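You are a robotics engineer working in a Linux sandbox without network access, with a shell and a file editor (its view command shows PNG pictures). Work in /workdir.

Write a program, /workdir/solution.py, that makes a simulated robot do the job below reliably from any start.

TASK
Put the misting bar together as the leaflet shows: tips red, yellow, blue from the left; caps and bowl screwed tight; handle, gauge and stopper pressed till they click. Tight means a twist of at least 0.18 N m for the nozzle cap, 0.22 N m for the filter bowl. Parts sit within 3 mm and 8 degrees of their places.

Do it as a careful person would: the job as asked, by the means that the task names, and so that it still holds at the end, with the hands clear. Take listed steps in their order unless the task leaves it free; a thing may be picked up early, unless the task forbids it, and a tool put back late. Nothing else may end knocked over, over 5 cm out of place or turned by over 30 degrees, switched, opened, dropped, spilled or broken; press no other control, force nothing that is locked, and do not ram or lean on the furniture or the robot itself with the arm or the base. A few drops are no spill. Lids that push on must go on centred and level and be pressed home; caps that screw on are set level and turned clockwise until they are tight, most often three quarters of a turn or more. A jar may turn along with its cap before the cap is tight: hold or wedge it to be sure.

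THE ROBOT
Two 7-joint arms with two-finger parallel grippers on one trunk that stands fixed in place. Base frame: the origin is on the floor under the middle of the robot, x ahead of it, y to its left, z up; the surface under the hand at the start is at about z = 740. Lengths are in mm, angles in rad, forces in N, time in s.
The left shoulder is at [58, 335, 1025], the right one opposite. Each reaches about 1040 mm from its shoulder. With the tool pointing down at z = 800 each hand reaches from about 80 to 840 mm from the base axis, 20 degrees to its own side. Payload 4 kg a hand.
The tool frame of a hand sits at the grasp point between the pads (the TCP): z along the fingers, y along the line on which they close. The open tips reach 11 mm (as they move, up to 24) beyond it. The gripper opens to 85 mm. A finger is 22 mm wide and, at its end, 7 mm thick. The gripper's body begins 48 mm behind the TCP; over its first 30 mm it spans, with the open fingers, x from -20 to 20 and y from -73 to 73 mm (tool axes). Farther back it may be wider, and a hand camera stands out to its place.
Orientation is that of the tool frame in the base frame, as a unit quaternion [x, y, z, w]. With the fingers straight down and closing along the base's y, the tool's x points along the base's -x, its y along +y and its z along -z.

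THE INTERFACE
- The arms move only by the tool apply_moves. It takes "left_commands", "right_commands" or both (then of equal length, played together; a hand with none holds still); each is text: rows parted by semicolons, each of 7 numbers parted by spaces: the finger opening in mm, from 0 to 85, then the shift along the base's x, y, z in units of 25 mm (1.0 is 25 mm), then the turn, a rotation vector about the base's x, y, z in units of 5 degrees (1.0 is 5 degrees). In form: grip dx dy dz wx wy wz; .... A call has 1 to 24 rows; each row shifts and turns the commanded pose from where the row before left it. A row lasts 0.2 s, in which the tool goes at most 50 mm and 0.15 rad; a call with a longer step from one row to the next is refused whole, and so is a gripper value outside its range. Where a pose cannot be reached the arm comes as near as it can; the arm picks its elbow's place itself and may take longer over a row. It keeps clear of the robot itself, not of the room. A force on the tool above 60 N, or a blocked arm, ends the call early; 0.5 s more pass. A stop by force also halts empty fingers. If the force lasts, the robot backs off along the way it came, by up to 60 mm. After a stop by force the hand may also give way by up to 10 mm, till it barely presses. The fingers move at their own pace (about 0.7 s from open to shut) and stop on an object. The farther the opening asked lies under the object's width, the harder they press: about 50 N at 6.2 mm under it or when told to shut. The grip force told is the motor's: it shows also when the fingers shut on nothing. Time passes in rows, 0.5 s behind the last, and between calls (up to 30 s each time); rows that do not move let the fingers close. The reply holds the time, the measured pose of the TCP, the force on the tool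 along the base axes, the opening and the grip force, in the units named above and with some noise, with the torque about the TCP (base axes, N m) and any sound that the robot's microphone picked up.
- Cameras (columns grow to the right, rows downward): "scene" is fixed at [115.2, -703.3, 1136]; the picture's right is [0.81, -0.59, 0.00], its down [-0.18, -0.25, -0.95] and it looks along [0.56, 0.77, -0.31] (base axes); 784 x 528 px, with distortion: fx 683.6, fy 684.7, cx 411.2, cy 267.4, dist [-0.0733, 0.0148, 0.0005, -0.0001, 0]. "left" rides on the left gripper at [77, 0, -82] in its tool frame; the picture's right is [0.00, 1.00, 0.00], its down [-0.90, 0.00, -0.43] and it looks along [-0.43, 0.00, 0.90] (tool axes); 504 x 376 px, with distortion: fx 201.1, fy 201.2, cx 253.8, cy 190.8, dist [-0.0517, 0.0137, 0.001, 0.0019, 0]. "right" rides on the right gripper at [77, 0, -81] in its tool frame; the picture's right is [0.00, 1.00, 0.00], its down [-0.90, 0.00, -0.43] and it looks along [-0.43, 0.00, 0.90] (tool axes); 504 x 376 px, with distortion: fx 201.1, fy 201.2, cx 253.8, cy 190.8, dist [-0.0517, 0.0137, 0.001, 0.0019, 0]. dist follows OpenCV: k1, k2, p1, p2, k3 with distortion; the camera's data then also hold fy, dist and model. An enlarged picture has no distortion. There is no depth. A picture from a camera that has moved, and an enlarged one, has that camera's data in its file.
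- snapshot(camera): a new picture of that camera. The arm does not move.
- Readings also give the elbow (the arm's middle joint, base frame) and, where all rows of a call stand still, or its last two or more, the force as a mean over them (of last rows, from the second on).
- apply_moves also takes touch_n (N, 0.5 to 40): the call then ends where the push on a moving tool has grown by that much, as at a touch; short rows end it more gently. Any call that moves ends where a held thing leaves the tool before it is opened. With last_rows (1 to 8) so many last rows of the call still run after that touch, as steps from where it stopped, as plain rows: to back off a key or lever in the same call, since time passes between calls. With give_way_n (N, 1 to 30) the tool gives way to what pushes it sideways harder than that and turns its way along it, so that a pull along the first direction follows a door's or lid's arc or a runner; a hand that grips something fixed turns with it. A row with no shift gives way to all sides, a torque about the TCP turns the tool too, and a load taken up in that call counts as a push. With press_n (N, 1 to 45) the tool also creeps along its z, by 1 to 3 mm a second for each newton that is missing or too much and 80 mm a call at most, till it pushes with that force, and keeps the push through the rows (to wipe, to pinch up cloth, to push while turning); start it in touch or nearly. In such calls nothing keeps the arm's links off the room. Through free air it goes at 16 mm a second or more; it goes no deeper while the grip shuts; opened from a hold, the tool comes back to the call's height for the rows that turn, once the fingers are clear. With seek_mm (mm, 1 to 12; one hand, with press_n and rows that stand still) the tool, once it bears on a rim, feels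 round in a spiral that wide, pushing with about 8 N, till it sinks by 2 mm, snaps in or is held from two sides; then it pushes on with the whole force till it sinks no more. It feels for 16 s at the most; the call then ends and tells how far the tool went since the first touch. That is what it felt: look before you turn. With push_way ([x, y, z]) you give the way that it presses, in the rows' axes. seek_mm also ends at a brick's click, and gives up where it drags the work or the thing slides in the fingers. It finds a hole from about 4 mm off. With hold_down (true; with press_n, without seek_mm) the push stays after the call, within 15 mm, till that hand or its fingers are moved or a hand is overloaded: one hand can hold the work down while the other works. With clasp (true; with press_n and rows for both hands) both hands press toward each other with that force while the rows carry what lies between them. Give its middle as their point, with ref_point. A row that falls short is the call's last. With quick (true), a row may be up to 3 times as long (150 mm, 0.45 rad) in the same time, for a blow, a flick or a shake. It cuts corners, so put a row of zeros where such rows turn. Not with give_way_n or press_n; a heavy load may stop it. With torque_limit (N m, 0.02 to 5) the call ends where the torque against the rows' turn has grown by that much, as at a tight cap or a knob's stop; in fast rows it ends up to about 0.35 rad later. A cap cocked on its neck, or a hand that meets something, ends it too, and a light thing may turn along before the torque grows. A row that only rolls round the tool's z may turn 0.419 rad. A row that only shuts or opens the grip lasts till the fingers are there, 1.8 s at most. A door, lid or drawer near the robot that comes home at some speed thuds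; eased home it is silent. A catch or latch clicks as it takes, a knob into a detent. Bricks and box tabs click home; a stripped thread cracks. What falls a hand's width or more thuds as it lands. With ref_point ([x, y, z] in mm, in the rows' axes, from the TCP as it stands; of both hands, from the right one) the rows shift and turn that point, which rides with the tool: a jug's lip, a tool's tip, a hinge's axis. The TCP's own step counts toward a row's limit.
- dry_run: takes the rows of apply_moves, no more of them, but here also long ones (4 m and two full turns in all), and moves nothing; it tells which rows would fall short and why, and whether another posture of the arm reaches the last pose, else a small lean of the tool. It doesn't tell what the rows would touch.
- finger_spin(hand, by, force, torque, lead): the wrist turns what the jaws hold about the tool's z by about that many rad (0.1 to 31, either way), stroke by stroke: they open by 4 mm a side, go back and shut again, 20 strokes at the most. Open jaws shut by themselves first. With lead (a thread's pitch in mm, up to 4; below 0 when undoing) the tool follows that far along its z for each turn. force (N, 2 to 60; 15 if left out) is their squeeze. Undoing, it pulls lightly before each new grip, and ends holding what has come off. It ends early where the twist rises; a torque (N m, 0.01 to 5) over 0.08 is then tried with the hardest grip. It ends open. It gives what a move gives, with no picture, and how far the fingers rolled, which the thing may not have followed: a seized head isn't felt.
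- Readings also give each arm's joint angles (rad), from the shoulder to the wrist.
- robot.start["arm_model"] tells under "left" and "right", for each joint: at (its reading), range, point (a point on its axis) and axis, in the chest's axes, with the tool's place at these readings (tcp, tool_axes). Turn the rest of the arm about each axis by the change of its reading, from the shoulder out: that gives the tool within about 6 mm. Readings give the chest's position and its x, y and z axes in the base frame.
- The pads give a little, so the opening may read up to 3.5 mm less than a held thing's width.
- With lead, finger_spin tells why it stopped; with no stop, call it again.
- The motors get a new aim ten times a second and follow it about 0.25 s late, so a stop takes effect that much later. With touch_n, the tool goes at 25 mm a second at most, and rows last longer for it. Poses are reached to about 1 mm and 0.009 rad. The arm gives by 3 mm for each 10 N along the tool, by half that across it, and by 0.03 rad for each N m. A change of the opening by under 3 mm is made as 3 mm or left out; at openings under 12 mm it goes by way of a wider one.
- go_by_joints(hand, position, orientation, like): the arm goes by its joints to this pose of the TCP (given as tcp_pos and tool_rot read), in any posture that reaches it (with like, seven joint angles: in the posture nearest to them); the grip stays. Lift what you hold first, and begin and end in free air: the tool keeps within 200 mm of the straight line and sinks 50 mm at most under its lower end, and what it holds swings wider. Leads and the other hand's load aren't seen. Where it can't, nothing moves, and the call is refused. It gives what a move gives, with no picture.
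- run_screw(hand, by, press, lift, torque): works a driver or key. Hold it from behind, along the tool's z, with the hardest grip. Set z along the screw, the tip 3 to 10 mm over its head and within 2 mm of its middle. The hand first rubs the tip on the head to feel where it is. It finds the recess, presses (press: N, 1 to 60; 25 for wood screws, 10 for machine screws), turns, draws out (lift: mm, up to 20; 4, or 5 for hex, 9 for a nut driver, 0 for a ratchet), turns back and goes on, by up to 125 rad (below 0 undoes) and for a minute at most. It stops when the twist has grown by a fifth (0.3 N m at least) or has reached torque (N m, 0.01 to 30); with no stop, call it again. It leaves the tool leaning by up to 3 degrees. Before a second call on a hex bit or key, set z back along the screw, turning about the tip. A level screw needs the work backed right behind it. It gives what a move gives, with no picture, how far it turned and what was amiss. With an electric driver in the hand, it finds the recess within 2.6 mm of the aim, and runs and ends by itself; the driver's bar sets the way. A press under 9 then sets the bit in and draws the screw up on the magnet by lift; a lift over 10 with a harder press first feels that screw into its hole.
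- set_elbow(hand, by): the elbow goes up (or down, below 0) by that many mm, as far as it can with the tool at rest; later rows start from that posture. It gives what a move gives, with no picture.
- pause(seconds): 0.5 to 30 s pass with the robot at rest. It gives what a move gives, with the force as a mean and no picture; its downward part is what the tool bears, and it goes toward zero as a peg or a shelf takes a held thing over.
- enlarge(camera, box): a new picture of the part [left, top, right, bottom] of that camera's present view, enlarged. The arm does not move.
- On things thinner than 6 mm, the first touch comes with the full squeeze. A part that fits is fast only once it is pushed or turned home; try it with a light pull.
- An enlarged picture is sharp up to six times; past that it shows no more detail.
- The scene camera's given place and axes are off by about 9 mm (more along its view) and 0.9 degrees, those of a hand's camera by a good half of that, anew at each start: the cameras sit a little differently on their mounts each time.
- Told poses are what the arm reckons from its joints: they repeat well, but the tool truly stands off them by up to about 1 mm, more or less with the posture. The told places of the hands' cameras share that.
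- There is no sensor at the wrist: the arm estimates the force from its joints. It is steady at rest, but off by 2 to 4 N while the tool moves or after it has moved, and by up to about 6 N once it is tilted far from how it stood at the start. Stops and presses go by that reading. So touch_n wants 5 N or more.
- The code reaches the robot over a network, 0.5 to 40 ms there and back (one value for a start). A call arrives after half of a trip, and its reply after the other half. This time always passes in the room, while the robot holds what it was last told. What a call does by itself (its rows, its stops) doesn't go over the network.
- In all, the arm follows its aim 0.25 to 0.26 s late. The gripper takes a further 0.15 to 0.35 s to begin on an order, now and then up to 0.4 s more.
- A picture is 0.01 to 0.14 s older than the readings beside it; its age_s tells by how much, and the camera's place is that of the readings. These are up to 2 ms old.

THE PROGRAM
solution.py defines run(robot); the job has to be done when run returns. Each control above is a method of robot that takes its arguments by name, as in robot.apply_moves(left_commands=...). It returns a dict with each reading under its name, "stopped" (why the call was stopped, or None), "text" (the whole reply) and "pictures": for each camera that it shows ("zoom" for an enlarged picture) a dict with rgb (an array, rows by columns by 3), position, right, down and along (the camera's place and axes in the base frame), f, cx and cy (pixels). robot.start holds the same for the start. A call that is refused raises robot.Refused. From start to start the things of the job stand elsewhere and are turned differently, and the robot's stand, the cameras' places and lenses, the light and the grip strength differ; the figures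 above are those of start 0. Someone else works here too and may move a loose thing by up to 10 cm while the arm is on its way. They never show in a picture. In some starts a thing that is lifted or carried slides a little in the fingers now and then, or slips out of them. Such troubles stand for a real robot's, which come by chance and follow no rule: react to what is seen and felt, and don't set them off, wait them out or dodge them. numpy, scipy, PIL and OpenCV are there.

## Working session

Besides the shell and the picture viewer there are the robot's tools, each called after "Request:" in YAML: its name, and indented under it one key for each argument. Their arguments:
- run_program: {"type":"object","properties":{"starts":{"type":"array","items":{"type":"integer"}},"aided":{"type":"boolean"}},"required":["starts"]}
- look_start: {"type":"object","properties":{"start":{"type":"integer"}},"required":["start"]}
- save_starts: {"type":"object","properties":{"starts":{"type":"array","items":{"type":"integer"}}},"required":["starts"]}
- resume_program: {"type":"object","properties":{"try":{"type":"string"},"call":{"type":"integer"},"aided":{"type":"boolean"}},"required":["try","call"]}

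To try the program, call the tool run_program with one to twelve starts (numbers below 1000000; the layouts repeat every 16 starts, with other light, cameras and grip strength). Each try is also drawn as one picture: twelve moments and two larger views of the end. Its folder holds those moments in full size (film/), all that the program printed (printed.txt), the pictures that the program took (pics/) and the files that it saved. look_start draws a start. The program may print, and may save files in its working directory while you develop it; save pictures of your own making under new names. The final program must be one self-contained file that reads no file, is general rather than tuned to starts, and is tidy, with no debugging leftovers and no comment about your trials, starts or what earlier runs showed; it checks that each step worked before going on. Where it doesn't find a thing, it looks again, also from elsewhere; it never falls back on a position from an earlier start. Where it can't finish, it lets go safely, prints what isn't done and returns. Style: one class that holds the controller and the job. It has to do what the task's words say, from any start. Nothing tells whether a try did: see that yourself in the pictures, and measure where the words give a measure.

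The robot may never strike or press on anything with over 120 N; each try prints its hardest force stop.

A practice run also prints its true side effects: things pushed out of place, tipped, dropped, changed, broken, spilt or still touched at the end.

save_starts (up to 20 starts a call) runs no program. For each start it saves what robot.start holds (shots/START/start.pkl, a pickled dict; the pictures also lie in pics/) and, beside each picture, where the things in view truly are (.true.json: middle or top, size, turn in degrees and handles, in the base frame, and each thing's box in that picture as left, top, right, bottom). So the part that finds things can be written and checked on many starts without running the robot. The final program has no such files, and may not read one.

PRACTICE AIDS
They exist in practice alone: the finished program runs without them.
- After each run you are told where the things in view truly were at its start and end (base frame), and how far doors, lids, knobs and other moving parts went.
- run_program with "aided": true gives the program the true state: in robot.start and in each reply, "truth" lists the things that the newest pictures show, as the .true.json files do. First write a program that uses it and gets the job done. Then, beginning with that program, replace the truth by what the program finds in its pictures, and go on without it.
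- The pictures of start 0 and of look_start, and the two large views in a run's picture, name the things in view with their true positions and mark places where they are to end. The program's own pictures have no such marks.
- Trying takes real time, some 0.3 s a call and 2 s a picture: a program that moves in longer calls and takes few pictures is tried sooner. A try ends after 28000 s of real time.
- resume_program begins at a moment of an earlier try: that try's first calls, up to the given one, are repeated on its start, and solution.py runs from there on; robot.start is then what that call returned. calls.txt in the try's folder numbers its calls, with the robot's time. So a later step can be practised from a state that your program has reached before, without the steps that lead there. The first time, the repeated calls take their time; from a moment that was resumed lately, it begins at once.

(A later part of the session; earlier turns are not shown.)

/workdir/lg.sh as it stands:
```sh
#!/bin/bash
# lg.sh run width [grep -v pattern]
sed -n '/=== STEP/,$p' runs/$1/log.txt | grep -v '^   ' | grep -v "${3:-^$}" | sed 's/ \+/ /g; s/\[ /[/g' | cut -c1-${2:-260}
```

Request:
run_program:
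  starts: [1600,1602,1603,1607,1612]
  aided: true

```text
start 1600: the program ran to its end; ended at 344 s after 385 calls; force stops 0; side effects: none; picture: runs/017_start1600/film.png
truly, at the start (base frame, mm): nozzle strainer middle [543.0, -130.0, 754.0], turned -3.0 degrees; nozzle strainer middle [856.0, -126.0, 754.0], turned 141.0 degrees; nozzle strainer middle [383.0, -138.0, 754.0], turned -40.0 degrees; red spray tip middle [645.0, -151.0, 752.0], turned -160.0 degrees; yellow spray tip middle [615.0, 6.0, 764.0], turned -42.0 degrees; blue spray tip middle [611.0, -242.0, 752.0], turned -110.0 degrees; sealing ring middle [706.0, 384.0, 776.0], turned -93.0 degrees; filter cartridge middle [441.0, 227.0, 769.0], turned 106.0 degrees; nozzle cap middle [434.0, -225.0, 752.0], turned 179.0 degrees; nozzle cap middle [667.0, -343.0, 752.0], turned -79.0 degrees; nozzle cap middle [485.0, 52.0, 752.0], turned -56.0 degrees; filter bowl middle [499.0, 581.0, 764.0], turned 80.0 degrees; valve handle middle [786.0, 223.0, 749.0], turned -148.0 degrees; pressure gauge middle [493.0, 350.0, 761.0], turned -75.0 degrees; drain stopper middle [495.0, 272.0, 747.0], turned -161.0 degrees; gauge holder middle [703.0, 316.0, 758.0], turned -93.0 degrees
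truly, at the end (base frame, mm): nozzle strainer middle [543.0, -130.0, 754.0], turned -3.0 degrees; nozzle strainer middle [856.0, -126.0, 754.0], turned 141.0 degrees; nozzle strainer middle [383.0, -138.0, 754.0], turned -40.0 degrees; red spray tip middle [645.0, -151.0, 752.0], turned -160.0 degrees; yellow spray tip middle [615.0, 6.0, 764.0], turned -42.0 degrees; blue spray tip middle [611.0, -242.0, 752.0], turned -110.0 degrees; sealing ring middle [582.0, 281.0, 798.0], turned -29.0 degrees; filter cartridge middle [582.0, 280.0, 837.0], turned 140.0 degrees; nozzle cap middle [434.0, -225.0, 752.0], turned 179.0 degrees; nozzle cap middle [667.0, -343.0, 752.0], turned -79.0 degrees; nozzle cap middle [485.0, 52.0, 752.0], turned -56.0 degrees; filter bowl middle [499.0, 581.0, 764.0], turned 80.0 degrees; valve handle middle [786.0, 223.0, 749.0], turned -148.0 degrees; pressure gauge middle [493.0, 350.0, 761.0], turned -75.0 degrees; drain stopper middle [495.0, 272.0, 747.0], turned -161.0 degrees
11 mishaps;

start 1602: the program ran to its end; ended at 285 s after 231 calls; force stops 1, the hardest at 60 N; side effects: none; picture: runs/017_start1602/film.png
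truly, at the start (base frame, mm): nozzle strainer middle [440.0, -307.0, 754.0], turned -132.0 degrees; nozzle strainer middle [457.0, -539.0, 754.0], turned -168.0 degrees; nozzle strainer middle [772.0, -212.0, 754.0], turned 126.0 degrees; red spray tip middle [760.0, -424.0, 748.0], turned 82.0 degrees; yellow spray tip middle [765.0, -341.0, 752.0], turned -142.0 degrees; blue spray tip middle [665.0, -525.0, 752.0], turned 88.0 degrees; sealing ring middle [754.0, 4.0, 776.0], turned -91.0 degrees; filter cartridge middle [493.0, 52.0, 769.0], turned 114.0 degrees; nozzle cap middle [468.0, -199.0, 752.0], turned -59.0 degrees; nozzle cap middle [537.0, -427.0, 752.0], turned 3.0 degrees; nozzle cap middle [735.0, -506.0, 752.0], turned -162.0 degrees; filter bowl middle [541.0, 242.0, 764.0], turned 55.0 degrees; valve handle middle [648.0, -186.0, 749.0], turned 172.0 degrees; pressure gauge middle [662.0, -91.0, 761.0], turned 170.0 degrees; drain stopper middle [701.0, -238.0, 747.0], turned 136.0 degrees; green spray tip middle [632.0, -348.0, 770.0], turned -99.0 degrees
truly, at the end (base frame, mm): nozzle strainer middle [440.0, -307.0, 754.0], turned -132.0 degrees; nozzle strainer middle [457.0, -539.0, 754.0], turned -168.0 degrees; nozzle strainer middle [772.0, -212.0, 754.0], turned 126.0 degrees; red spray tip middle [760.0, -424.0, 748.0], turned 82.0 degrees; yellow spray tip middle [765.0, -341.0, 752.0], turned -142.0 degrees; blue spray tip middle [665.0, -525.0, 752.0], turned 88.0 degrees; sealing ring middle [618.0, 60.0, 798.0], turned -121.0 degrees; filter cartridge middle [618.0, 60.0, 837.0], turned 89.0 degrees; nozzle cap middle [468.0, -199.0, 752.0], turned -59.0 degrees; nozzle cap middle [537.0, -427.0, 752.0], turned 3.0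 degrees; nozzle cap middle [735.0, -506.0, 752.0], turned -162.0 degrees; filter bowl middle [618.0, 60.0, 838.0], turned -10.0 degrees; valve handle middle [648.0, -186.0, 749.0], turned 172.0 degrees; pressure gauge middle [662.0, -91.0, 761.0], turned 170.0 degrees; drain stopper middle [701.0, -238.0, 747.0], turned 136.0 degrees; green spray tip middle [632.0, -348.0, 770.0], turned -99.0 degrees
1 mishaps;

start 1603: the program ran to its end; ended at 256 s after 199 calls; force stops 0; side effects: none; picture: runs/017_start1603/film.png
truly, at the start (base frame, mm): nozzle strainer middle [489.0, -143.0, 754.0], turned -41.0 degrees; nozzle strainer middle [751.0, -10.0, 754.0], turned -52.0 degrees; nozzle strainer middle [571.0, -329.0, 754.0], turned -48.0 degrees; red spray tip middle [596.0, -268.0, 748.0], turned -163.0 degrees; yellow spray tip middle [719.0, -51.0, 752.0], turned -169.0 degrees; blue spray tip middle [808.0, -315.0, 752.0], turned 54.0 degrees; sealing ring middle [758.0, 280.0, 776.0], turned -92.0 degrees; filter cartridge middle [563.0, 254.0, 769.0], turned 30.0 degrees; nozzle cap middle [846.0, -150.0, 752.0], turned -127.0 degrees; nozzle cap middle [536.0, -246.0, 752.0], turned -161.0 degrees; nozzle cap middle [481.0, 53.0, 752.0], turned -99.0 degrees; filter bowl middle [488.0, 332.0, 764.0], turned 71.0 degrees; valve handle middle [524.0, 164.0, 749.0], turned 58.0 degrees; pressure gauge middle [768.0, 47.0, 761.0], turned 86.0 degrees; drain stopper middle [701.0, 70.0, 747.0], turned 29.0 degrees; gauge holder middle [756.0, 212.0, 758.0], turned -92.0 degrees
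truly, at the end (base frame, mm): nozzle strainer middle [619.0, -9.0, 802.0], turned -59.0 degrees; nozzle strainer middle [751.0, -10.0, 754.0], turned -52.0 degrees; nozzle strainer middle [571.0, -329.0, 754.0], turned -48.0 degrees; red spray tip middle [619.0, -8.0, 822.0], turned 142.0 degrees; yellow spray tip middle [719.0, -51.0, 752.0], turned -169.0 degrees; blue spray tip middle [808.0, -315.0, 752.0], turned 54.0 degrees; sealing ring middle [758.0, 280.0, 776.0], turned -92.0 degrees; filter cartridge middle [563.0, 254.0, 769.0], turned 30.0 degrees; nozzle cap middle [846.0, -150.0, 752.0], turned -127.0 degrees; nozzle cap middle [619.0, -9.0, 810.0], turned 173.0 degrees; nozzle cap middle [481.0, 53.0, 752.0], turned -99.0 degrees; filter bowl middle [488.0, 332.0, 764.0], turned 71.0 degrees; valve handle middle [524.0, 164.0, 749.0], turned 58.0 degrees; pressure gauge middle [768.0, 47.0, 761.0], turned 86.0 degrees; drain stopper middle [701.0, 70.0, 747.0], turned 29.0 degrees
0 mishaps;

start 1607: the program ran to its end; ended at 343 s after 391 calls; force stops 0; side effects: none; picture: runs/017_start1607/film.png
truly, at the start (base frame, mm): nozzle strainer middle [481.0, -168.0, 754.0], turned 133.0 degrees; nozzle strainer middle [776.0, -134.0, 754.0], turned 10.0 degrees; nozzle strainer middle [652.0, -160.0, 754.0], turned -41.0 degrees; red spray tip middle [677.0, -322.0, 752.0], turned -8.0 degrees; yellow spray tip middle [760.0, -178.0, 752.0], turned -115.0 degrees; blue spray tip middle [582.0, -401.0, 752.0], turned -90.0 degrees; sealing ring middle [703.0, 148.0, 776.0], turned -85.0 degrees; filter cartridge middle [369.0, 254.0, 769.0], turned 44.0 degrees; nozzle cap middle [380.0, -364.0, 752.0], turned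 37.0 degrees; nozzle cap middle [496.0, -353.0, 752.0], turned 122.0 degrees; nozzle cap middle [671.0, -490.0, 752.0], turned -44.0 degrees; filter bowl middle [429.0, 53.0, 764.0], turned 23.0 degrees; valve handle middle [563.0, 259.0, 749.0], turned 55.0 degrees; pressure gauge middle [792.0, -26.0, 761.0], turned 121.0 degrees; drain stopper middle [506.0, -252.0, 747.0], turned 156.0 degrees; gauge holder middle [709.0, 80.0, 758.0], turned -85.0 degrees
truly, at the end (base frame, mm): nozzle strainer middle [481.0, -168.0, 754.0], turned 133.0 degrees; nozzle strainer middle [776.0, -134.0, 754.0], turned 10.0 degrees; nozzle strainer middle [652.0, -160.0, 754.0], turned -41.0 degrees; red spray tip middle [677.0, -322.0, 752.0], turned -8.0 degrees; yellow spray tip middle [760.0, -178.0, 752.0], turned -115.0 degrees; blue spray tip middle [582.0, -401.0, 752.0], turned -90.0 degrees; sealing ring middle [579.0, 92.0, 798.0], turned -58.0 degrees; filter cartridge middle [579.0, 93.0, 837.0], turned 49.0 degrees; nozzle cap middle [380.0, -364.0, 752.0], turned 37.0 degrees; nozzle cap middle [496.0, -353.0, 752.0], turned 122.0 degrees; nozzle cap middle [671.0, -490.0, 752.0], turned -44.0 degrees; filter bowl middle [368.0, 139.0, 765.0], turned 29.0 degrees; valve handle middle [563.0, 259.0, 749.0], turned 55.0 degrees; pressure gauge middle [792.0, -26.0, 761.0], turned 121.0 degrees; drain stopper middle [506.0, -252.0, 747.0], turned 156.0 degrees
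12 mishaps;

start 1612: the program ran to its end; ended at 397 s after 345 calls; force stops 0; side effects: none; picture: runs/017_start1612/film.png
truly, at the start (base frame, mm): nozzle strainer middle [550.0, -239.0, 754.0], turned -137.0 degrees; nozzle strainer middle [376.0, -383.0, 754.0], turned -78.0 degrees; nozzle strainer middle [851.0, -208.0, 754.0], turned -47.0 degrees; red spray tip middle [600.0, -338.0, 752.0], turned -108.0 degrees; yellow spray tip middle [677.0, -71.0, 764.0], turned -37.0 degrees; blue spray tip middle [642.0, -422.0, 752.0], turned -170.0 degrees; sealing ring middle [829.0, 117.0, 776.0], turned -97.0 degrees; filter cartridge middle [748.0, 430.0, 769.0], turned 35.0 degrees; nozzle cap middle [515.0, -495.0, 752.0], turned -154.0 degrees; nozzle cap middle [724.0, -530.0, 752.0], turned 42.0 degrees; nozzle cap middle [428.0, -199.0, 752.0], turned 157.0 degrees; filter bowl middle [832.0, 261.0, 764.0], turned 127.0 degrees; valve handle middle [754.0, 165.0, 749.0], turned -177.0 degrees; pressure gauge middle [501.0, -3.0, 761.0], turned -163.0 degrees; drain stopper middle [526.0, 207.0, 747.0], turned -102.0 degrees; green spray tip middle [707.0, -280.0, 770.0], turned -99.0 degrees
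truly, at the end (base frame, mm): nozzle strainer middle [550.0, -239.0, 754.0], turned -137.0 degrees; nozzle strainer middle [376.0, -383.0, 754.0], turned -78.0 degrees; nozzle strainer middle [851.0, -208.0, 754.0], turned -47.0 degrees; red spray tip middle [600.0, -338.0, 752.0], turned -108.0 degrees; yellow spray tip middle [677.0, -71.0, 764.0], turned -37.0 degrees; blue spray tip middle [642.0, -422.0, 752.0], turned -170.0 degrees; sealing ring middle [667.0, 119.0, 798.0], turned -49.0 degrees; filter cartridge middle [667.0, 119.0, 837.0], turned 9.0 degrees; nozzle cap middle [515.0, -495.0, 752.0], turned -154.0 degrees; nozzle cap middle [724.0, -530.0, 752.0], turned 42.0 degrees; nozzle cap middle [428.0, -199.0, 752.0], turned 157.0 degrees; filter bowl middle [667.0, 119.0, 838.0], turned -10.0 degrees; valve handle middle [754.0, 165.0, 749.0], turned -177.0 degrees; pressure gauge middle [501.0, -3.0, 761.0], turned -163.0 degrees; drain stopper middle [526.0, 207.0, 747.0], turned -102.0 degrees
4 mishaps;
```

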